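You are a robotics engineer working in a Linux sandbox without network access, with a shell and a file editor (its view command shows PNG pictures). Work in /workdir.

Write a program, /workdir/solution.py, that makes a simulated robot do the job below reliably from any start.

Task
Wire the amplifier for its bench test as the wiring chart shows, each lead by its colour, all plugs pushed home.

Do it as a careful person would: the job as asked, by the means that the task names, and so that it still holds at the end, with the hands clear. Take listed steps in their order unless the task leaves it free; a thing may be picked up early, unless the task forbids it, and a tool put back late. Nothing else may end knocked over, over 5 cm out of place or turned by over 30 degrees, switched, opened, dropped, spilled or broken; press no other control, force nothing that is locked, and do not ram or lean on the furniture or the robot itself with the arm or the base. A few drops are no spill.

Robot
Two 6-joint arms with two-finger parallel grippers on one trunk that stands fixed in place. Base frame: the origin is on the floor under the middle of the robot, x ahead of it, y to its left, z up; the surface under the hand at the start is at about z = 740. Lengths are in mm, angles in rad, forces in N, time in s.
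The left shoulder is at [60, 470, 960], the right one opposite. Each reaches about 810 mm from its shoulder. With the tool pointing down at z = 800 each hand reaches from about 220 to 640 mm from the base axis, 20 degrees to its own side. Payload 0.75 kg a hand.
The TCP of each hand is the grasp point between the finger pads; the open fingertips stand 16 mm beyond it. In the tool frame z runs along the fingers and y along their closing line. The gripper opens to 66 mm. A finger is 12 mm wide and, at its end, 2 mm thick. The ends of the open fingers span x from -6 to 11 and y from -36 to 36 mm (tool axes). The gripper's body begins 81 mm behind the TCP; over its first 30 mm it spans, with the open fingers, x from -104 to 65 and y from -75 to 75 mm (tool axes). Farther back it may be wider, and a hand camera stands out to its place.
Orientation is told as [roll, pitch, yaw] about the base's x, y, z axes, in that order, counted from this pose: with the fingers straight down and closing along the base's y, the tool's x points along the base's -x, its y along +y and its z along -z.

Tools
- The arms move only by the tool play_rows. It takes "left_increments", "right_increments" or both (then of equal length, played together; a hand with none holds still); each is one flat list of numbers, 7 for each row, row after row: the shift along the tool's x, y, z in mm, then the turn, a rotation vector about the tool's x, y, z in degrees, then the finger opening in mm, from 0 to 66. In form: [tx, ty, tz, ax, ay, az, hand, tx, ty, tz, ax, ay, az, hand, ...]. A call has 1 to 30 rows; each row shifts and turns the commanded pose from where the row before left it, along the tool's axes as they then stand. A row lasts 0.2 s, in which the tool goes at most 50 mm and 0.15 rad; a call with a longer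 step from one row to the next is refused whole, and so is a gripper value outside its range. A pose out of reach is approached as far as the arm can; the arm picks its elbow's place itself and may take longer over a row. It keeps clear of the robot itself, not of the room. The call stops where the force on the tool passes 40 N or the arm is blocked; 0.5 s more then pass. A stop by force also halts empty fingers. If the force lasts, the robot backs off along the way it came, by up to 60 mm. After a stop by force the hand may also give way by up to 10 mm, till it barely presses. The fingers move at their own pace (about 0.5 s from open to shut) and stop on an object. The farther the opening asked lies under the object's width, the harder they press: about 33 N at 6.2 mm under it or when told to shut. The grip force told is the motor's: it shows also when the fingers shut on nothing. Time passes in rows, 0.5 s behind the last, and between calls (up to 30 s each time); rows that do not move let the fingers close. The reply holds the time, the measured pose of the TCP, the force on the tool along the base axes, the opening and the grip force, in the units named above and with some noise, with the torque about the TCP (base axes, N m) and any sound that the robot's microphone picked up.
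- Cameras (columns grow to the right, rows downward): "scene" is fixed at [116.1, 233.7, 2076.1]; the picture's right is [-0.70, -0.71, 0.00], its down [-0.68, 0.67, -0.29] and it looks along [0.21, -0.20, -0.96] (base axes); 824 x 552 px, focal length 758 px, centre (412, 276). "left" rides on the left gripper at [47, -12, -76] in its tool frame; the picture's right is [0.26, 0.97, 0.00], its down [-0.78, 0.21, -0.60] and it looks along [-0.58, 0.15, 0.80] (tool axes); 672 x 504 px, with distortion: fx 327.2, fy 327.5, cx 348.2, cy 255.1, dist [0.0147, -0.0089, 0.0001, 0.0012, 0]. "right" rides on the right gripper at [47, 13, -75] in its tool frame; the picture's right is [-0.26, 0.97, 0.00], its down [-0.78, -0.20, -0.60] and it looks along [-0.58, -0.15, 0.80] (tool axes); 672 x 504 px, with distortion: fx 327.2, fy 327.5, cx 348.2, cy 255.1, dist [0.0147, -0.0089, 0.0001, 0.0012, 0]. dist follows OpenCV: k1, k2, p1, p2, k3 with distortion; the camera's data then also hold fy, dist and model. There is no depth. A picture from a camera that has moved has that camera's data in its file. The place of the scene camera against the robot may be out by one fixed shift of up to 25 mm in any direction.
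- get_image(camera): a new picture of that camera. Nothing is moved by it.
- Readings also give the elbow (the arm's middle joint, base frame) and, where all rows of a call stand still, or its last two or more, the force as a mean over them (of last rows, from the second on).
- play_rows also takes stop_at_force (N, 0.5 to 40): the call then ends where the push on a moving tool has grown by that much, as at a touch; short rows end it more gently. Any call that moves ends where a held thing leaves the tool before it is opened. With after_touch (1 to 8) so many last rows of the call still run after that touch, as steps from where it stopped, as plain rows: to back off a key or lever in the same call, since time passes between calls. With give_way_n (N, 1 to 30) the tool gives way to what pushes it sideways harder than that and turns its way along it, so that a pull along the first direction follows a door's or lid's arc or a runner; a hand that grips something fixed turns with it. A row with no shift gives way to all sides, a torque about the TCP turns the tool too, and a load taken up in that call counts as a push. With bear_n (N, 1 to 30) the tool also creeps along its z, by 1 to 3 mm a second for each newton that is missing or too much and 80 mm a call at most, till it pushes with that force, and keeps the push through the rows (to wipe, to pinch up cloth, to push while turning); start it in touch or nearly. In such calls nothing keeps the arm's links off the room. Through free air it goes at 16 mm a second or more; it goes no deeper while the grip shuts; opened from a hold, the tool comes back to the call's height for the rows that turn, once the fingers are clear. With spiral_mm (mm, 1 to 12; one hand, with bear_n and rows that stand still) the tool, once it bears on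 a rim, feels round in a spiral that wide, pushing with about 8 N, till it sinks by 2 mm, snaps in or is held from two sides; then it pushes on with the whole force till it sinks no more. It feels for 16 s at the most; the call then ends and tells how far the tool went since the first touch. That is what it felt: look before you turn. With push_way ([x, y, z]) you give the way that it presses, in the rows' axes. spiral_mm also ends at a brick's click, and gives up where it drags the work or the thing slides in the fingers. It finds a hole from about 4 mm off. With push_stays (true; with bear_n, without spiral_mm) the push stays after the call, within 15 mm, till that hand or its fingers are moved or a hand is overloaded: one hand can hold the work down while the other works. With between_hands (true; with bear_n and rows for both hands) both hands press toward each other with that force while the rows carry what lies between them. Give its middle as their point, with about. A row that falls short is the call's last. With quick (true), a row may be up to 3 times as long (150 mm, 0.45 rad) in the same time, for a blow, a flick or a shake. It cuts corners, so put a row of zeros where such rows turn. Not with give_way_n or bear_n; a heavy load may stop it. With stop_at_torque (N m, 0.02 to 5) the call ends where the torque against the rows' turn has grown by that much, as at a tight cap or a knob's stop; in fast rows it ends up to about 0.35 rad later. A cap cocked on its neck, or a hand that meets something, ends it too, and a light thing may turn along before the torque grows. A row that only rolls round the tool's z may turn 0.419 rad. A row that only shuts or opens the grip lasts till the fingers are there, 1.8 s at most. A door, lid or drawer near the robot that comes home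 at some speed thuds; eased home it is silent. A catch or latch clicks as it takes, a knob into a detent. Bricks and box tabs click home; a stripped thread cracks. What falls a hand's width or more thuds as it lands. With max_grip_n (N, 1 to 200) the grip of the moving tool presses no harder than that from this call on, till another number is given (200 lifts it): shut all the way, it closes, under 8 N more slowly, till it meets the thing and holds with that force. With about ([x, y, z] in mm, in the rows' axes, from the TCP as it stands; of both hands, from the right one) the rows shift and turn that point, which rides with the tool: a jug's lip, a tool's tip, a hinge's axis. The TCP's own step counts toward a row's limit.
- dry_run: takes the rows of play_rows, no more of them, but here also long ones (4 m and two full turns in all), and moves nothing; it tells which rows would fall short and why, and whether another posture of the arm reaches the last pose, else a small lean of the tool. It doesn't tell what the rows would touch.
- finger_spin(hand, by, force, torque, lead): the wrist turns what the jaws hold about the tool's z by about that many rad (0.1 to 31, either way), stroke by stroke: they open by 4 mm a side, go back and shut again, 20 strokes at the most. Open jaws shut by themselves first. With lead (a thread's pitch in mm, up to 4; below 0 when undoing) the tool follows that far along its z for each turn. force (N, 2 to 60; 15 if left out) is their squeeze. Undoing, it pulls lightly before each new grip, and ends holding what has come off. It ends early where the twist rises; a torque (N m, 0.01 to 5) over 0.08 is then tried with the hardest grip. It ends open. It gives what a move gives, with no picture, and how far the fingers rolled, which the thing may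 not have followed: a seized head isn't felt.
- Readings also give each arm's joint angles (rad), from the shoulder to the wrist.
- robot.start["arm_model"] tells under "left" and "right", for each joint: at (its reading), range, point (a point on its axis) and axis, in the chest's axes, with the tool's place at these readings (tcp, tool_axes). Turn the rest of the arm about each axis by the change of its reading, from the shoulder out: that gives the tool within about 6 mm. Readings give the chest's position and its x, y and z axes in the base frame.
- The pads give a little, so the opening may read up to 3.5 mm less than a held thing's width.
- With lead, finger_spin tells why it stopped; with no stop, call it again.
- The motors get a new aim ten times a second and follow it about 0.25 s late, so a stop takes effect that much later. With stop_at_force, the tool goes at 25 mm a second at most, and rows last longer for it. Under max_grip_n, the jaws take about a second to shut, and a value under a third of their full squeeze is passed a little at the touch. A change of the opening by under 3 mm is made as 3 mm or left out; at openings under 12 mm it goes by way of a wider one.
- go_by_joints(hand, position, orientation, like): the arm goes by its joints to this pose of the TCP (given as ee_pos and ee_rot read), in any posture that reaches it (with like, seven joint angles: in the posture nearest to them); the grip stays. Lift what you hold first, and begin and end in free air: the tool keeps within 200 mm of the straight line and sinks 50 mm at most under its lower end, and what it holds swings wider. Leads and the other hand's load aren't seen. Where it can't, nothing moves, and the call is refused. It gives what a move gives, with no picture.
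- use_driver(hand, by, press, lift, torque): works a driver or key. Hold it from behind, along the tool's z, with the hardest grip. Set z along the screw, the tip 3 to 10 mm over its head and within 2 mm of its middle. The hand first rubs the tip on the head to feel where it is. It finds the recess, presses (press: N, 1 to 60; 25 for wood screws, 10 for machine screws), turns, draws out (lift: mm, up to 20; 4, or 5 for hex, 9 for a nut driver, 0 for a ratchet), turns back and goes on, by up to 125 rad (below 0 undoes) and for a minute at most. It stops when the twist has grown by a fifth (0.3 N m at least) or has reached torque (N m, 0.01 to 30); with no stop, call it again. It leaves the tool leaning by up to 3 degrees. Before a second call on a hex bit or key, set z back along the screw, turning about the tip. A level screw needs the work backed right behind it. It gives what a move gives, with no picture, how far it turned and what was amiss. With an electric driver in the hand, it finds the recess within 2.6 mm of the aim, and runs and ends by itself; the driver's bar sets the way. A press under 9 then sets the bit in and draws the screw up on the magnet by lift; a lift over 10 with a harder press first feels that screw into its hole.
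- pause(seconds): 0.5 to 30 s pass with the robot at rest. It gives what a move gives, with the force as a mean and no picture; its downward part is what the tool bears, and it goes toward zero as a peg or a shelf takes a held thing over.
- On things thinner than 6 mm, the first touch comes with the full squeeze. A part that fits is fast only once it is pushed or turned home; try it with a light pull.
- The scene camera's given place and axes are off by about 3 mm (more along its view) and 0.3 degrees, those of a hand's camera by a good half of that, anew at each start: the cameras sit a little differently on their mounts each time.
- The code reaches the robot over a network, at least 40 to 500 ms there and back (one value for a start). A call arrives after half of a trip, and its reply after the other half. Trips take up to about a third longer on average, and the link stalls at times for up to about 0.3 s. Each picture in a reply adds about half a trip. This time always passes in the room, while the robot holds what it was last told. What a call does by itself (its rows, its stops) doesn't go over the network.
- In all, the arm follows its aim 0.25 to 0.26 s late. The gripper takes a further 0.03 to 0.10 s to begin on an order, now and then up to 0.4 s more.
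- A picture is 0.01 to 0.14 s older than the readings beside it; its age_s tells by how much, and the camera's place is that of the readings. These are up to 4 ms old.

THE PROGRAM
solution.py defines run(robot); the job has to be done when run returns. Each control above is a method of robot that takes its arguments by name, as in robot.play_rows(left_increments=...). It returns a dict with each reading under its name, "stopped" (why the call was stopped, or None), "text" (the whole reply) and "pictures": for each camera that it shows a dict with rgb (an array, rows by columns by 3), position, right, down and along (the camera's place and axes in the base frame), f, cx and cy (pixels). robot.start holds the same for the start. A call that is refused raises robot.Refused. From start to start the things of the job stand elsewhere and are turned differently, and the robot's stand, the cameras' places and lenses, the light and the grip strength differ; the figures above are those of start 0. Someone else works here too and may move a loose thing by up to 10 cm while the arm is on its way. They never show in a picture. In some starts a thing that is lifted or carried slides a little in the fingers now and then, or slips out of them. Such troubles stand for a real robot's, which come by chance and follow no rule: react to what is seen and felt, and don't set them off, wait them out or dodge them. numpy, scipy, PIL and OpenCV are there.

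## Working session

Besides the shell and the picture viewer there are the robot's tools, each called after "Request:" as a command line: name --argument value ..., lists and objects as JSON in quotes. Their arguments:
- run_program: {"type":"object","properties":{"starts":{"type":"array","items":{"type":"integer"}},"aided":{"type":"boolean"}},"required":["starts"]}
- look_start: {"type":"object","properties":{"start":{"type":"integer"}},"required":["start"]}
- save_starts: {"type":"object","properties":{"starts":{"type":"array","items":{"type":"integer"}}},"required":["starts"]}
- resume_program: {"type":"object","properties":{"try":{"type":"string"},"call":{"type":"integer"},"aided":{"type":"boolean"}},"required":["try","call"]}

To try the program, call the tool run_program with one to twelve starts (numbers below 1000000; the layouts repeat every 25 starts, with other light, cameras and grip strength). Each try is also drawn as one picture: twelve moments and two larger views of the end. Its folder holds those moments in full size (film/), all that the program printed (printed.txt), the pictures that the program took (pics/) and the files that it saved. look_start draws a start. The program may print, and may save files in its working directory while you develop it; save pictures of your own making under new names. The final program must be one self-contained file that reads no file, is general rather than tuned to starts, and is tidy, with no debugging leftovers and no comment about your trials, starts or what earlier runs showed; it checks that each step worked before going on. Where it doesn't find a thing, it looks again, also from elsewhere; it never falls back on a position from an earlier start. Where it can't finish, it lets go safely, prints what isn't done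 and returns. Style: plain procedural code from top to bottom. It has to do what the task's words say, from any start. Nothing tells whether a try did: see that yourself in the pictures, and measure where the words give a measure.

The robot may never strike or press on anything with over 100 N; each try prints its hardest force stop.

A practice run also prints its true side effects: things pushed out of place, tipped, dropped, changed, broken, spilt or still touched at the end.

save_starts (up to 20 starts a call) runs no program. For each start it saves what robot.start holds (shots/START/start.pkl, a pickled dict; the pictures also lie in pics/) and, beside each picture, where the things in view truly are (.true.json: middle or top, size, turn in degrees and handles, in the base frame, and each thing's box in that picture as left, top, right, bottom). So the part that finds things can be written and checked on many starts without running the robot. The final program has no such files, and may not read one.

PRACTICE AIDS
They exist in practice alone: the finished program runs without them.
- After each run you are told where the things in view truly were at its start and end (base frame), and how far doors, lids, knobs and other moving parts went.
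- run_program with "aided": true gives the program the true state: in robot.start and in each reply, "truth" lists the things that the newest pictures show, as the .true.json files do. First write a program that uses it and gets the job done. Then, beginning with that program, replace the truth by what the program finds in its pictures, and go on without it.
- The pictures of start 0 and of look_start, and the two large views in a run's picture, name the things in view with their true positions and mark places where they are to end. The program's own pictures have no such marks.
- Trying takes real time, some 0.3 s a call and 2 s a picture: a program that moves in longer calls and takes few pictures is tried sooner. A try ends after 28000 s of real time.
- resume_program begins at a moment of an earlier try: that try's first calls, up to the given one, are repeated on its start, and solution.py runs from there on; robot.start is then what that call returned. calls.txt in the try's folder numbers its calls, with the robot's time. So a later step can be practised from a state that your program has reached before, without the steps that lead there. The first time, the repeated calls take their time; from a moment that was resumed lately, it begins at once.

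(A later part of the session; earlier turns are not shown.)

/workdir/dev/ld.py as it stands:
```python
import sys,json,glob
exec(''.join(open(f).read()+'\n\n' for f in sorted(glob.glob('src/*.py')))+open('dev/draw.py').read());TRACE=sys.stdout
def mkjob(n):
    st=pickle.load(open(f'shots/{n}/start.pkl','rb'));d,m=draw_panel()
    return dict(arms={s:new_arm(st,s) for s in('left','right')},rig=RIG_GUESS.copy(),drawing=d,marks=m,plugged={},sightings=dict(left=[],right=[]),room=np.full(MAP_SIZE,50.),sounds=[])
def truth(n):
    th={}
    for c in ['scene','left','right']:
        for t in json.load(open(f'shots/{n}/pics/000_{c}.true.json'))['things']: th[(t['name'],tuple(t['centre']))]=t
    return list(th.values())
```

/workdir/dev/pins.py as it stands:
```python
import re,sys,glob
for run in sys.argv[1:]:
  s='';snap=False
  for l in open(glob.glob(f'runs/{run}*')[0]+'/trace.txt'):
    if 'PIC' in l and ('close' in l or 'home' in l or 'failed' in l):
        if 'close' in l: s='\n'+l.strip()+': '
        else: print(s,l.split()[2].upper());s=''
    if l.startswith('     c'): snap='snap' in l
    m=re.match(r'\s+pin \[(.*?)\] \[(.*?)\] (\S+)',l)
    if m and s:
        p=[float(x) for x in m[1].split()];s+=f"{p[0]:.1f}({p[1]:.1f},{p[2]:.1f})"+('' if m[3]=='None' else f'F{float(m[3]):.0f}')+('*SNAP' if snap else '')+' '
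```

```bash
cd /workdir && grep -v "^     c\|^        pin\|PIC\|   way\|tips\|marks" runs/012*/trace.txt | cut -c1-200 | head -230
```

```text
   title 0.82683164 [ 0.  0. 54.]
   title 0.8445298 [ 0.  0. 54.]
   found red []
   found blue []
   found yellow [array([335. , -38.2, 744.9, -62.7]), array([301.3, -54.8, 743.6, -62.9])]
   found green [array([ 460.2, -227.2,  746.1,   92.7]), array([ 498.1, -225.4,  746.3,   92.9])]
   found black [array([ 308.2, -196.6,  745.5,   71.6]), array([ 344.2, -208.6,  745.8,   71.7])]
   found red [array([ 486.7,  -92.6,  744.6, -108.1])]
   found blue [array([466.9,   0.5, 745.3, -90.7]), array([427.8,  -0.6, 747. , -89.9])]
   found yellow []
   found green [array([ 497.1, -225. ,  746. ,   92.9]), array([ 459.1, -226.9,  746.1,   93. ])]
   found black []
   found red []
   found blue [array([428.9,  -2.2, 745.5, -89.7]), array([467.4,  -2. , 745.2, -89.5])]
   found yellow [array([300.5, -59.2, 744.7, -61.8]), array([334.3, -41.3, 744.9, -61.6])]
   found green []
   found black [array([ 308.7, -198.3,  745.9,   72.2]), array([ 344.7, -210. ,  745.9,   72.2])]
   found red [array([ 486.6,  -94.5,  744.8, -107.4]), array([ 521.7, -107.2,  746.1, -108.4])]
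   found blue [array([466.6,  -1.7, 745.1, -89.7]), array([428.7,  -1.9, 744.3, -89.7])]
   found yellow []
   found green [array([ 497.9, -225.5,  746. ,   93.7]), array([ 460.1, -227.8,  745.8,   93.8])]
   found black []
   found red [array([ 486.9,  -95.9,  744.9, -107.4])]
== direct red tester A inf None None
== relay 3.1716516026558446 right {'tilt': 10, 'roll': -12, 'flip': 1, 'along': 16.0, 'height': 1.0, 'opening': 19.7} [390.  -30.  744.9 -77.4]
   hover [-1.8 -2.5  2.2 -1.9 -0.9 -0.4]
   off [-0.8  0.   1.2  0.1 -0.  -0.1]
   near [ 0.2  0.3  0.3 -0.5  0.1 -0.1] agree 0.99 [485.3 -93.7 746.9] [ 0.5 -0.4]
   off [ 1.2  1.2  0.7  0.2  0.2 -0.1]
   off [-0.5  0.5  0.1  0.1  0.   0.2]
   found red [array([ 387.2,  -42.2,  745.2, -117. ]), array([ 521.7, -105.2,  746. ,  -98.7])]
== direct red tester A inf None None
== relay 4.451437531316335 right {'tilt': 0, 'roll': -22, 'flip': 1, 'along': 16.0, 'height': 1.0, 'opening': 19.7} [360.  -90.  746.  -98.7]
   hover [-0.6 -1.9  0.8 -2.1 -1.6 -0.9]
   off [-0.8 -0.5  0.2 -0.1  0.2  0.1]
   near [ 0.1 -0.3  0.3 -1.  -0.1  0. ] agree 1.00 [ 519.8 -104.4  746.6] [ 1.1 -1.4]
   off [ 2.1 -0.3  0.6 -0.1  0.5 -0.1]
   off [-0.7 -0.1  0.7 -0.1  0.2 -0. ]
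   found red [array([ 361. ,  -88.4,  745.5, -102.8])]
== direct red tester A 1.4968772713751983 left {'tilt': 30, 'roll': 0, 'flip': 0, 'along': 16.0, 'height': 1.0, 'opening': 23.7}
   hover [ 0.5 -1.3 -0.5 -0.4  0.8  0.2]
   off [ 0.2  1.7 -0.2 -0.1 -0.2  0.1]
   near [-0.1  0.5  0.8  0.4 -0.1 -0.1] agree 0.99 [360.1 -88.6 746. ] [-1.1  0.8]
   off [-0.   0.6 -0.  -0.1 -0.  -0.1]
   held [ 0.8  0.   0.4  2.8 -0.5 -0.2] agree 0.81
   roll 10 0.545651142933407
   held [ 1.1 -0.   0.1  1.3 -1.  -0.8] agree 0.63
   not registered
   held [ 0.9 -0.   0.3  1.4 -0.8 -0.7] agree 0.63
   socket 0.0 None
   found red [array([370.8,   2.4, 744.9, -85.3])]
== direct red CH1 1.5084087069104466 left {'tilt': 20, 'roll': 0, 'flip': 0, 'along': 16.0, 'height': 1.0, 'opening': 23.7}
   hover [-0.3 -2.   1.1 -1.4  0.8 -0. ]
   off [ 0.3  0.3 -0.5 -0.1  0.3  0.1]
   near [-0.3  0.6  0.3  0.2  0.7  0.1] agree 0.99 [369.2   2.9 746.7] [-1.4  0.8]
   off [-2.2  0.4 -0.9 -0.1 -0.1  0.2]
   held [-0.6  0.2  0.5  2.7 -1.1  0.3] agree 0.95
   roll -20 1.2249980613767772
   held [-0.6  0.   0.4  3.4 -1.  -0.1] agree 0.87
   held [-0.5  0.1  0.4  2.4 -1.4 -0.1] agree 0.88
   socket 0.0 None
   found green [array([ 458.8, -226.5,  746.1,   93. ]), array([ 496.8, -224.5,  746. ,   93.2])]
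== direct green trigger OUT inf None None
== relay 2.5051375296265683 right {'tilt': -10, 'roll': -22, 'flip': 0, 'along': 16.0, 'height': 1.0, 'opening': 21.64} [ 420.  -210.   746.    93.2]
   hover [ 0.   0.5  1.1  1.5 -0.1 -0.2]
   off [ 0.  -1.3 -0.6  0.2 -0.  -0.2]
   near [ 0.3 -0.   0.3  1.3  0.9 -0.4] agree 0.97 [ 496.1 -224.2  747.6] [-0.6  1.1]
   off [-0.4  0.1  0.1 -0.1  0.   0. ]
   off [ 0.5  1.4 -1.3  0.   0.  -0.2]
   found green [array([ 418.9, -210.5,  745.8,   94.4]), array([ 455.3, -219.8,  745.7,   63.7])]
== direct green trigger OUT 0.9239256292553152 right {'tilt': 20, 'roll': 0, 'flip': 0, 'along': 16.0, 'height': 1.0, 'opening': 25.64}
   hover [-0.3  1.   2.4  2.8  0.4  0.4]
   off [-0.8 -0.   0.4  0.2 -0.   0. ]
   near [-0.4  0.1  0.6 -0.3  0.4 -0.1] agree 1.00 [ 453.9 -219.9  748.9] [-1.4 -1.2]
   off [ 2.   0.3  1.  -0.   0.2  0.5]
   held [ 0.7  0.1 -0.5 -0.7 -0.6  0.6] agree 0.79
   roll -10 0.42936291872024146
   held [ 0.8  0.1 -0.5 -0.1 -1.6  1. ] agree 0.71
   not registered
   held [ 0.7  0.1 -0.4 -0.2 -1.5  0.9] agree 0.71
   socket 0.9556394 [0.  0.  0.4]
   found green [array([ 408.5, -238.8,  745.5,   96. ])]
== direct green TRIG 0.7225904622045819 right {'tilt': 20, 'roll': 0, 'flip': 0, 'along': 16.0, 'height': 1.0, 'opening': 25.64}
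   hover [0.4 1.  2.7 3.1 0.9 0.2]
   off [ 0.6  0.4  0.4 -0.3  0.2 -0.3]
   near [-0.4 -0.1  0.6 -0.3  0.3 -0.1] agree 1.00 [ 407.4 -238.8  749. ] [-1.4 -1.3]
   off [ 0.1 -1.3 -0.4  0.3  0.1 -0.1]
   held [ 0.5 -0.1  0.  -2.3 -0.7  0.1] agree 0.83
   roll 0 0.4718678942841988
   held [ 0.2  0.1  0.2 -2.2 -0.6  0.5] agree 0.79
   not registered
   held [ 0.2  0.1  0.3 -2.3 -1.   0.5] agree 0.75
   socket 0.91106915 [ 0. -0. -0.]
   found blue [array([428.5,  -1.8, 744.9, -89.8]), array([466.4,  -1.8, 745.4, -90. ])]
== direct blue tester B 1.749023113929557 left {'tilt': 20, 'roll': 10, 'flip': 0, 'along': 16.0, 'height': 1.0, 'opening': 19.7}
   hover [ 1.  -0.5 -1.9 -3.9  2.8  0.8]
   off [-0.3 -0.2 -0.2  0.   0.2  0.1]
   near [-0.9 -0.7  3.2  2.1 -2.3 -0.8] agree 0.87 [465.5  -2.1 746.9] [-0.5 -0.6]
   off [ 0.1  3.  -2.4 -0.5 -0.2 -0.2]
!! setback stopped in row 1 (left hand): the force on the tool passed its limit at 40 N (the readings are from after the stop); the commanded pose is now the measured one
   found blue [array([428.5,  -1.9, 744.7, -89.8]), array([471.2,  -6.2, 745.6, -96.3])]
== direct blue tester B 2.1918350227232395 left {'tilt': 20, 'roll': 10, 'flip': 0, 'along': 16.0, 'height': 1.0, 'opening': 19.7}
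   hover [ 0.8 -0.8  0.9 -1.3  0.2 -0.1]
   off [-0.4  0.7 -0.1 -0.1 -0.1 -0.1]
   near [-0.4  0.1  0.2 -1.3 -0.3 -0.3] agree 0.87 [470.5  -6.6 746.6] [-0.1 -0.8]
   off [-3.2  3.8 -4.9 -0.5 -0.6 -0.2]
   held [ 1.4  0.1 -0.9 -8.6  2.9  2.2] agree 0.98
   roll 0 0.5034658061045248
   held [ 1.4 -1.  -3.6 -8.2  9.  -0.5] agree 0.80
   not registered
   held [ 1.4 -1.1 -3.3 -8.1  8.6 -0.6] agree 0.79
   socket 0.0 None
   held [ 1.7 -1.  -3.5 -8.3  8.2 -0.6] agree 0.79
   not registered
   held [ 1.3 -0.9 -3.7 -8.3  9.2 -0.3] agree 0.82
   socket 0.0 None
   held [ 1.7 -0.6 -3.4 -8.4  7.4  0.3] agree 0.77
   not registered
   held [ 1.4 -0.9 -2.5 -6.9  6.6 -0.4] agree 0.74
   socket 0.0 None
   held [ 0.9 -0.6  0.6 -3.5  2.9  0.6] agree 0.60
   not registered
   held [ 0.7 -0.6  0.8 -3.7  2.8  0.6] agree 0.57
   socket 0.0 None
!! setback stopped in row 2 (left hand): the held thing left the tool; the commanded pose is now the measured one
   found blue [array([422.8,  93.7, 744.2, -74.8]), array([520.1, 166.4, 747.2,  21.3])]
== direct blue tester B 1.413027227868037 left {'tilt': 35, 'roll': 0, 'flip': 0, 'along': 16.0, 'height': 1.0, 'opening': 23.7}
   hover [-3.8 -1.4  5.  -3.9  0.3  0.3]
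   off [ 0.2 -0.5  0.1  0.  -0.2  0.1]
   near [ 0.8  0.5 -1.3 -0.7 -0.9 -0.5] agree 0.72 [517.6 164.9 750.8] [ -0.7 -12. ]
   off [-0.3  1.2  0.6 -0.   0.1  0. ]
   held [ 0.6  0.2 -1.9 -3.1  2.4  1.3] agree 0.46
   roll 10 0.57552329545394
   held [ 1.1  0.5 -1.8 -0.4  1.9  1.7] agree 0.47
   not registered
   held [ 1.1  0.5 -1.9 -0.5  3.2  2.1] agree 0.51
   socket 0.95302343 [0.  0.1 0.3]
   found blue [array([423.9,  95. , 744.3, -80.1])]
== direct blue CH3 inf None None
== relay 3.1587867943504824 left {'tilt': 10, 'roll': 0, 'flip': 0, 'along': 16.0, 'height': 1.0, 'opening': 23.7} [360.    0.  744.3 -20.1]
   hover [ 0.3 -2.1  2.9 -1.7  0.7 -0.3]
   off [ 0.8  0.6 -0.4  0.  -0.2  0.3]
   near [0.1 0.1 0.4 0.1 0.8 0.2] agree 0.98 [421.9  94.1 747.9] [-1.9  1.4]
   off [-1.6  0.7 -0.8 -0.1 -0.2 -0.1]
   off [-2.  -1.  -1.9  0.4 -0.5 -0. ]
   found blue [array([374.2, -11.7, 744.8, -42.7])]
== direct blue CH3 1.6536272795862388 right {'tilt': 20, 'roll': 10, 'flip': 0, 'along': 16.0, 'height': 1.0, 'opening': 19.7}
   hover [ -3.8  -0.2   5.1 -15.8   2.2  -0.5]
   off [-0.1  1.7 -2.7 -0.2  0.2 -0.2]
   near [-0.7  0.2  0.3 -2.9  1.3  0. ] agree 0.80 [370.6  -9.  751. ] [ -3.5 -12.2]
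   off [-0.2 -0.4  1.6 -0.2 -0.1 -0.1]
   held [ 1.9  0.2 -2.4  5.  -0.8  0.4] agree 0.89
   roll 10 0.6494881130359442
   held [ 1.7  0.2 -2.1  4.8 -0.8  0.3] agree 0.86
   not registered
   held [ 1.6  0.2 -2.1  4.3 -0.5  0.2] agree 0.81
   socket 0.31899726 [0.  0.7 2.5]
   found black [array([ 307.8, -196.2,  745.7,   71.7]), array([ 343.9, -208.1,  745.9,   71.5])]
== direct black battery OUT 1.3605328098195746 right {'tilt': 20, 'roll': 10, 'flip': 0, 'along': 16.0, 'height': 1.0, 'opening': 19.54}
   hover [-0.5  1.   1.1  2.   1.   0.4]
   off [-0.6 -0.   0.2  0.1 -0.  -0.1]
   near [-0.1 -0.2  0.5 -0.5  0.4 -0. ] agree 1.00 [ 343.  -208.4  747.9] [-1.4 -1.5]
   off [ 0.1  0.3  0.5 -0.1  0.  -0.1]
   held [-1.3 -0.   0.  -7.7  0.8 -0.3] agree 0.82
   roll 20 0.597126535265698
   held [-1.2  0.1  0.  -7.8  0.5  0.2] agree 0.79
   not registered
   held [-1.3  0.2  1.3 -7.9 -1.6  0.1] agree 0.68
   socket 0.0 None
   held [-1.5 -0.1  1.5 -5.2 -3.6 -0.7] agree 0.78
   not registered
   held [-1.6 -0.   2.1 -5.4 -4.9 -0.6] agree 0.69
   socket 0.0 None
   found black [array([ 308.9, -197. ,  745.4,   80.7])]
== direct black DC 1.2177028583352747 right {'tilt': 20, 'roll': 10, 'flip': 0, 'along': 16.0, 'height': 1.0, 'opening': 19.54}
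   hover [0.6 1.3 1.4 3.4 0.6 0.2]
   off [-1.1 -0.1 -0.4  0.1 -0.3 -0.1]
   near [-0.6 -0.2  0.4 -0.8  0.5 -0. ] agree 0.98 [ 307.8 -196.8  747.5] [-1.3 -0.3]
   off [ 1.4 -2.7 -0.   0.1 -0.2  0.3]
   held [ 0.2  0.6  3.1 -2.6 -1.8  0.4] agree 0.60
   roll -10 0.37233514234425624
   held [ 0.1  0.7  2.7 -2.9 -1.3  0.9] agree 0.55
   not registered
   held [ 0.   0.7  3.  -3.4 -1.9  1. ] agree 0.59
   socket 0.0 None
   found yellow [array([300.1, -58.2, 745.1, -61.9]), array([333.8, -40.4, 745.3, -61.8])]
== direct yellow tester REF 1.1164385499646032 left {'tilt': 20, 'roll': 0, 'flip': 0, 'along': 16.0, 'height': 1.0, 'opening': 23.7}
   hover [ 0.6 -1.   0.5 -2.1  0.2 -0.4]
   off [ 0.9 -0.9  0.3  0.2  0.1  0.1]
   near [-0.5 -0.1  0.6 -0.1  0.5  0.1] agree 0.99 [332.8 -41.  746.6] [-1.   2.1]
   off [-0.8 -0.5 -0.5  0.1 -0.2  0.2]
   held [ 0.8  0.2  0.1 -1.4 -0.5 -0.1] agree 1.00
   roll -10 0.6708594685634518
   held [ 0.9  0.2  0.1 -1.5 -1.1 -0.4] agree 0.87
   not registered
   held [ 0.8  0.1  0.1 -2.  -1.  -0.3] agree 0.83
   socket 0.0 None
   found yellow [array([302.2, -58.5, 744.2, -73.9])]
== direct yellow REF 1.2205937597746952 right {'tilt': 20, 'roll': 0, 'flip': 0, 'along': 16.0, 'height': 1.0, 'opening': 23.7}
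   hover [-1.2 -1.2  2.9 -6.  -0.7 -1. ]
   off [ 1.2  0.7  0.1  0.1  0.3 -0.2]
   near [-1.2 -0.2  0.9 -0.2  0.5  0.2] agree 1.00 [300.3 -56.6 747.8] [-0.7 -1.1]
   off [-0.2  0.5  0.9 -0.1 -0.3 -0.1]
   held [ 0.7 -0.3 -0.8  2.6 -0.4 -0.2] agree 0.87
   roll 0 0.5953339978388681
   held [ 0.8 -0.4 -0.7  2.7 -0.9 -0.6] agree 0.91
   not registered
   held [ 0.8 -0.4 -0.7  2.9 -0.8 -0.4] agree 0.91
   socket 0.4436171 [ 0.   0.1 -3.5]
```

```bash
cd /workdir && python3 dev/pins.py 012; python3 - <<'E'
import re
L=open('runs/012_start1/trace.txt').read().splitlines()
# time budget per phase
t0=0;ph='start';tot={};n={}
for l in L:
    m=re.match(r'\s+c(\d+) . t=(\d+)',l)
    if m:
        t=int(m[2]);tot[ph]=tot.get(ph,0)+t-t0;n[ph]=n.get(ph,0)+1;t0=t
    if 'PIC' in l: ph='after '+l.split()[2]
for k in tot: print(k,tot[k],n[k])
E
sed -n 1,12p runs/012_start1/calls.txt | cut -c1-200
```

```text
PIC 27 close tester A: -12.0(-0.5,0.6) -10.0(-0.7,-0.5) -7.8(0.1,0.4) -5.9(0.6,-0.2) -4.5(0.1,-0.4) -2.8(0.9,0.2) -1.6(0.1,0.4) -1.1(-0.4,-1.0)F0 0.2(0.3,-0.4)F2 0.2(0.3,-0.5)F2 0.5(-0.0,-0.3)F5 3.4(-0.2,0.4)F8 6.8(0.0,0.4)F8 7.3(0.0,0.7)F8 8.3(-0.0,0.2)F10 8.9(-0.0,0.2)F10 11.0(-0.1,0.3)F12 13.2(0.1,0.7)F12*SNAP 13.3(0.0,0.6)F6 13.3(-0.1,0.5)F0  HOME

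PIC 34 close CH1: -13.9(-0.6,-0.2) -9.5(-1.1,0.3) -6.8(-1.0,1.3) -5.4(-0.7,-0.2) -4.2(-0.2,0.4) -3.3(-0.1,-0.2) -1.3(0.4,-0.8) 0.0(0.6,0.3)F0 0.5(0.1,0.5)F0 1.6(0.4,0.8)F2 3.8(-0.3,-0.1)F2 4.5(-0.5,-0.2)F2 4.8(-0.4,-0.2)F2 5.9(-0.3,0.2)F5 7.3(-0.2,-0.0)F5 8.0(-0.2,-0.1)F5 8.7(-0.2,-0.0)F5 8.8(-0.2,-0.2)F5 8.9(-0.2,-0.0)F8 9.4(-0.1,-0.1)F10 10.1(-0.1,-0.3)F12 10.4(-0.2,-0.3)F12 10.5(-0.1,-0.3)F15 13.8(0.2,0.9)F18*SNAP 14.0(0.1,0.7)F9 14.1(-0.1,0.5)F0  HOME

PIC 44 close trigger OUT: -12.8(-0.3,0.4) -9.9(-0.2,-0.8) -8.0(0.1,-0.4) -4.5(0.2,-0.1) -4.2(-0.3,0.1) -3.6(-0.3,0.3) -0.9(-0.3,-0.3) 0.4(0.1,0.1)F0 2.0(0.8,-0.7)F0 2.0(-0.1,-0.5)F0 4.4(0.2,0.1)F2 4.9(0.2,-0.0)F2 7.2(0.1,0.2)F5 9.4(0.4,0.2)F5 10.2(-0.0,-0.1)F5 10.8(0.4,-0.2)F5 11.2(0.3,-0.2)F5 11.9(0.3,-0.1)F8 12.2(0.3,-0.1)F8 14.3(0.3,-0.1)F10 16.6(0.4,-0.1)F10 18.0(0.3,-0.1)F10 18.7(0.4,-0.2)F10 18.8(0.3,-0.2)F10 18.9(0.4,-0.2)F12 22.3(0.3,-0.2)F15 24.5(0.4,-0.0)F15 26.9(0.4,-0.0)F15 29.8(0.2,-0.2)F15*SNAP 30.0(0.2,-0.2)F8 30.0(0.1,-0.2)F0  HOME

PIC 51 close TRIG: -14.6(-1.1,0.2) -10.2(0.8,-0.8) -8.3(0.2,0.1) -6.5(1.1,0.3) -3.6(0.7,-0.3) -3.8(0.0,-0.3) -1.8(0.9,-0.9) -0.6(-0.7,-0.9)F0 0.1(-0.4,-0.1)F0 1.0(0.3,-0.2)F0 2.6(-0.0,-0.1)F0 4.0(-0.2,0.2)F0 5.8(0.5,-0.1)F0 7.0(0.0,-0.0)F0 8.3(0.3,0.3)F0 9.7(0.4,-0.3)F0 10.1(0.4,-0.3)F0 11.6(0.2,-0.4)F2 11.9(0.2,-0.4)F2 14.4(0.0,-0.2)F5 15.2(0.2,-0.4)F5 16.3(0.0,-0.2)F5 16.9(0.1,-0.2)F5 17.6(0.3,-0.2)F5 17.8(0.3,-0.2)F5 18.4(-0.1,-0.3)F8 18.8(-0.1,-0.4)F10 20.0(-0.0,-0.3)F12 20.5(0.0,-0.4)F12 21.8(0.4,-0.2)F15 23.3(0.1,-0.1)F15 24.1(0.4,-0.3)F15 26.4(0.3,-0.1)F15 28.6(0.1,-0.0)F15*SNAP 28.9(0.1,0.0)F8 28.7(0.0,-0.1)F0  HOME

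PIC 61 close tester B: -13.7(1.5,-0.9) -10.3(0.2,0.2) -7.9(1.0,0.3) -5.5(-0.3,-0.8) -3.6(-0.9,-0.6) -3.2(1.4,-1.0) -3.0(2.6,-1.7) -3.7(-2.2,-0.5)F0 -1.5(1.7,2.0)F2 -0.8(-0.2,0.6)F2 -1.2(-0.5,0.1)F2 -1.0(-0.3,-0.4)F5 -0.6(-0.3,-0.7)F8 -0.6(-0.2,-0.9)F10 -0.6(-0.2,-0.8)F6 -1.0(1.9,0.6)F0  FAILED

PIC 64 close tester B: -13.0(-0.7,-1.2) -10.8(-0.8,-0.4) -6.3(0.5,0.4) -5.7(0.1,-0.5) -4.6(0.3,-0.6) -2.7(-1.1,0.3) -2.1(-0.4,0.3) -1.1(1.3,0.2)F0 -1.0(0.6,0.1)F0 -1.0(0.6,0.0)F2 -0.9(0.7,-0.1)F5 -0.9(0.6,-0.1)F8 -1.0(0.7,-0.2)F10 -0.7(-0.4,0.2)F6 -1.4(1.9,0.3)F0  FAILED

PIC 67 close tester B: -13.7(0.6,-0.2) -9.7(-1.1,-0.2) -7.0(1.8,-0.3) -5.2(-0.1,1.0) -3.7(-0.3,-0.6) -3.5(-0.3,-0.6) -2.4(1.1,-0.4) -1.1(-0.6,1.2)F0 -0.6(-2.2,-0.1)F0 -0.9(0.4,-2.2)F2 -0.4(0.9,-1.8)F5 -0.1(0.9,-1.3)F8 0.3(0.5,-0.5)F10 -0.1(0.5,-2.1)F6 -0.1(-0.5,-1.1)F0  FAILED

PIC 76 close tester B: -12.9(0.2,-0.7) -10.8(0.9,-0.1) -7.7(-0.1,0.2) -5.2(0.0,-0.1) -3.8(0.0,-0.0) -2.5(0.0,0.3) -2.1(-0.2,0.5) -0.2(0.6,-0.6)F0 1.5(0.6,-1.1)F0 1.8(0.5,-1.1)F0 3.1(0.5,-1.1)F2 4.8(0.4,-1.0)F2 5.5(0.3,-1.1)F2 5.5(0.3,-1.2)F2 5.5(0.2,-1.4)F5 5.7(0.2,-1.4)F8 5.7(0.2,-1.5)F10 5.6(0.3,-1.4)F12 5.7(0.3,-1.7)F15 5.7(0.3,-1.6)F18 6.1(0.5,-2.1)F20 12.5(0.8,2.5)F22*SNAP 13.2(-0.0,1.5)F11 13.2(-0.1,1.2)F0  HOME

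PIC 86 close CH3: -12.5(-0.8,-0.1) -9.9(-0.4,0.5) -7.5(0.6,-0.7) -4.1(0.6,0.3) -3.2(-0.3,0.3) -4.1(0.3,-0.4) -3.4(-0.7,-0.2) -3.4(-1.3,-1.9)F0 -0.3(-4.6,-0.8)F2 -0.2(-2.7,-2.1)F2 0.7(-1.5,-1.5)F5 1.7(-0.3,-0.4)F5 2.2(-0.3,-0.5)F5 3.9(-0.5,-0.7)F8 4.1(-0.6,-0.7)F8 7.3(-0.7,-0.1)F10 7.7(-0.7,-0.1)F10 8.5(-0.6,-0.3)F12 8.6(-0.5,-0.4)F12 8.9(-0.5,-0.3)F15 9.4(-0.5,0.1)F18 9.7(-0.5,0.1)F20 12.1(-0.4,1.3)F22 14.4(-0.1,1.1)F22*SNAP 14.4(0.0,1.0)F11 14.3(-0.0,0.8)F0  HOME

PIC 93 close battery OUT: -12.0(-1.9,-1.3) -10.1(0.1,-1.3) -8.3(0.3,0.1) -5.1(0.2,1.4) -4.5(-0.7,-0.8) -1.9(0.1,0.1) -1.8(-0.1,-0.4) -0.8(0.4,0.2)F0 -0.5(0.4,0.4)F0 0.1(0.2,-0.0)F2 0.3(0.2,-0.3)F5 0.5(0.3,-0.5)F8 0.6(0.2,-0.6)F10 2.5(0.9,-0.0)F6 2.4(1.2,0.0)F0  FAILED

PIC 96 close battery OUT: -12.4(-0.4,-0.3) -10.1(0.2,-0.3) -8.0(0.1,-0.4) -5.8(-0.0,0.3) -2.4(0.3,0.9) -5.5(-1.0,-1.3) -3.4(-1.3,-0.6) -2.4(-0.1,-0.5)F0 -0.9(-0.0,-0.9)F0 0.2(0.2,-0.6)F0 0.8(-0.0,-0.8)F0 1.8(0.2,-0.8)F2 1.8(0.2,-0.7)F2 2.0(0.3,-0.8)F5 3.9(-0.2,-0.8)F8 4.7(-0.1,-0.9)F8 5.0(-0.1,-1.1)F8 7.8(0.0,-1.2)F10*SNAP 7.9(0.0,-1.2)F5 7.9(-0.0,-1.1)F0  HOME

PIC 103 close DC: -14.5(0.1,-0.2) -10.3(1.1,-1.1) -8.1(0.5,-0.4) -5.8(0.7,-0.3) -4.1(0.0,0.6) -2.8(0.4,1.1) -2.5(-0.1,0.2) -1.5(0.2,-0.3)F0 -1.2(0.0,-0.4)F0 0.2(-2.0,-0.1)F2 0.8(0.8,0.4)F2 1.9(0.9,0.1)F2 2.1(0.8,0.1)F2 2.7(0.9,0.5)F5 3.0(0.9,0.4)F5 3.4(0.9,0.4)F8 4.2(0.8,0.6)F10 4.4(0.9,0.5)F10 4.6(0.8,0.5)F12 5.1(1.0,0.3)F15 5.6(0.9,0.3)F18 8.9(0.9,0.6)F20*SNAP 9.2(0.8,0.5)F10 9.2(0.8,0.5)F0  HOME

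PIC 110 close tester REF: -12.6(-0.8,-0.4) -9.9(-0.5,-0.0) -8.6(0.7,-0.5) -5.7(0.1,0.1) -4.8(-0.4,-0.2) -2.6(-0.9,-0.7) -2.4(1.7,-1.7) -3.3(3.2,-2.6)F0 -2.2(3.5,-1.4)F2 -1.3(2.9,-0.6)F2 0.1(2.5,0.7)F2 0.8(1.0,0.9)F2 1.5(0.3,0.7)F2 2.5(-0.4,0.2)F2 4.1(-0.4,0.2)F2 4.6(-0.4,0.1)F2 6.4(-0.1,0.1)F5 6.8(-0.0,0.2)F5 8.1(-0.2,0.2)F8 8.2(-0.2,0.2)F8 9.3(-0.1,0.3)F10 9.4(-0.1,0.3)F10 9.5(-0.1,0.1)F12 9.8(-0.1,0.0)F15 12.8(0.1,0.3)F18*SNAP 13.5(-0.3,0.2)F9 13.5(-0.4,0.2)F0  HOME

PIC 117 close REF: -14.2(0.2,-1.8) -11.6(0.3,0.7) -7.2(0.8,0.1) -4.9(0.5,-0.5) -4.1(0.2,0.7) -2.3(0.7,0.4) -2.2(-0.9,-0.9) -0.8(-0.7,0.4)F0 -0.3(-0.4,-0.0)F0 1.8(-1.1,0.5)F2 2.9(-0.3,-0.3)F2 3.4(-0.2,-0.4)F2 4.1(-0.1,-0.3)F5 4.3(-0.1,-0.3)F5 4.9(-0.3,-0.4)F8 5.3(-0.2,-0.4)F8 7.3(-0.4,-0.3)F10 9.1(-0.4,-0.5)F10 9.7(0.0,-0.5)F10 10.5(-0.1,-0.4)F12 10.8(-0.1,-0.4)F12 12.5(0.0,-0.3)F15 15.3(-0.2,-0.6)F15*SNAP 15.2(-0.3,-0.6)F8 14.7(0.0,0.0)F0  HOME
start 7 4
after survey 43 13
after scan 109 25
after hover 63 48
after near 213 149
after held 47 11
after far 54 45
after close 369 339
after home 81 33
after failed 13 8
1 1.2 s go_by_joints
2 3.7 s play_rows
3 4.5 s go_by_joints
4 7.0 s play_rows
5 7.1 s get_image
6 11.0 s play_rows
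7 11.2 s get_image
8 14.4 s play_rows
9 14.6 s get_image
10 17.3 s play_rows
11 17.4 s get_image
12 20.2 s play_rows
```

View /workdir/runs/012_start1/film.png

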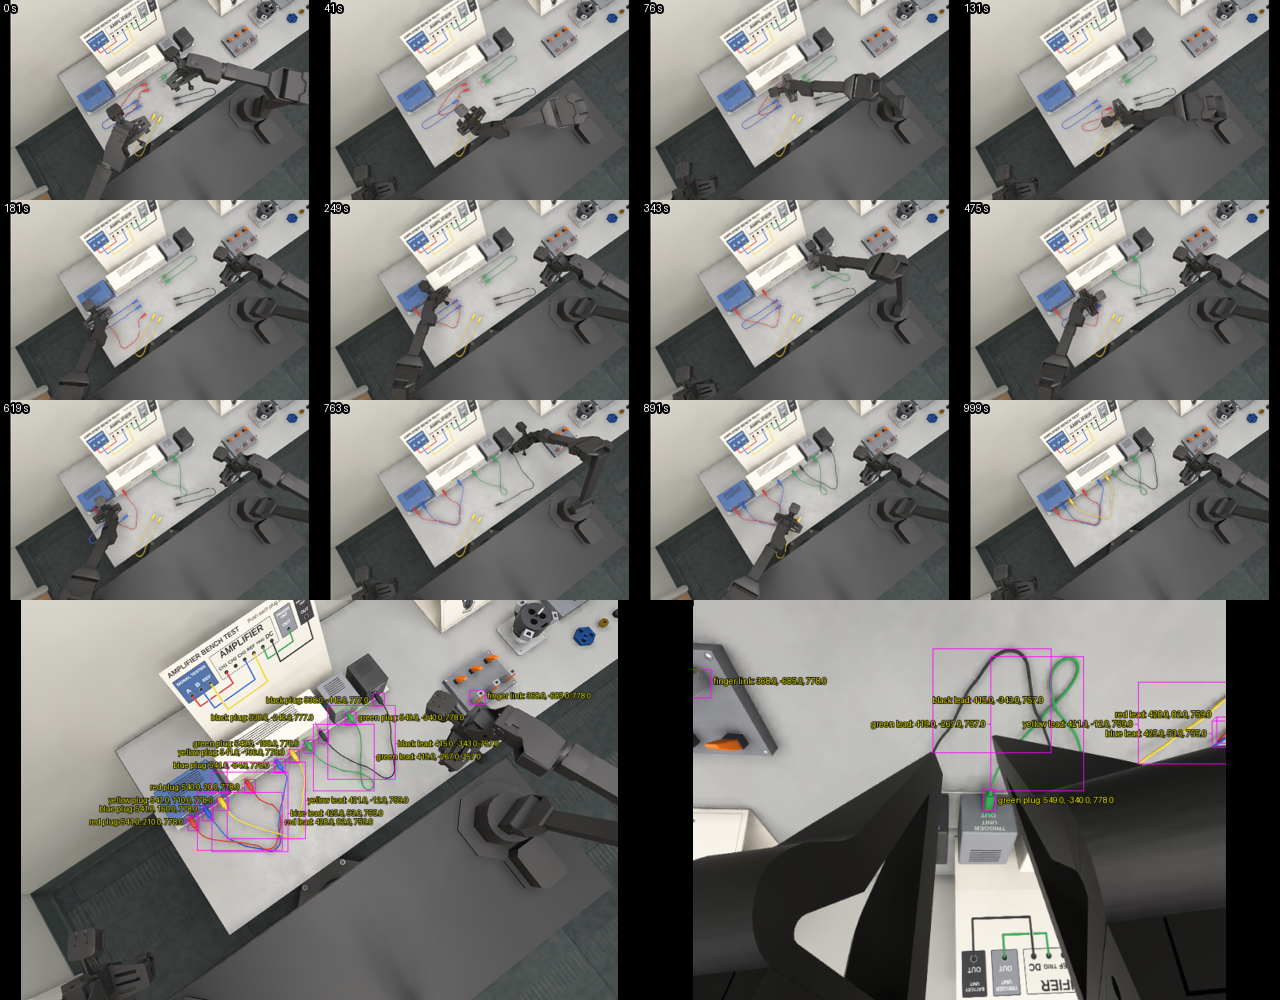

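```bash
cd /workdir && cat dev/draw.py && python3 dev/rv.py 012 close 260
```

```text
def overlay(v,T,colour,im=None,col=(255,0,255)):
    im=v['rgb'].copy() if im is None else im
    for part in plug_shape(T,colour): cv2.polylines(im,[cv2.convexHull((project(v,part)*16).astype(np.int32))],True,col,1,cv2.LINE_AA,4)
    return im
def zoom(v,T,colour,w=200,sc=2.4,blind=True):
    U=[project(v,x) for x in plug_shape(T,colour)];c=(np.vstack(U).min(0)+np.vstack(U).max(0))/2;o=c-w/2;M=np.array([[sc,0,-o[0]*sc],[0,sc,-o[1]*sc]]);S=(int(w*sc),int(w*sc))
    im=cv2.warpAffine(v['rgb'],M,S,flags=cv2.INTER_CUBIC)
    if blind: cv2.drawContours(im,cv2.findContours(cv2.warpAffine(v['blind'].astype(np.uint8),M,S),cv2.RETR_LIST,cv2.CHAIN_APPROX_NONE)[0],-1,(0,255,255),1)
    for u in U: cv2.polylines(im,[cv2.convexHull(((u-o)*sc*16).astype(np.int32))],True,(255,0,255),1,cv2.LINE_AA,4)
    return np.ascontiguousarray(im[::-1,::-1])
def sheet(ims,cols,sc=1,out='v/a.png'):
    ims=[cv2.resize(i,None,fx=sc,fy=sc,interpolation=cv2.INTER_AREA) for i in ims];ims+=[ims[0]*0]*(-len(ims)%cols)
    cv2.imwrite(out,np.vstack([np.hstack(ims[i:i+cols]) for i in range(0,len(ims),cols)])[...,::-1])
def label(im,t):
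    im=np.ascontiguousarray(im);cv2.putText(im,t,(4,18),0,.6,(0,0,0),3);cv2.putText(im,t,(4,18),0,.6,(255,255,0),1);return im
```

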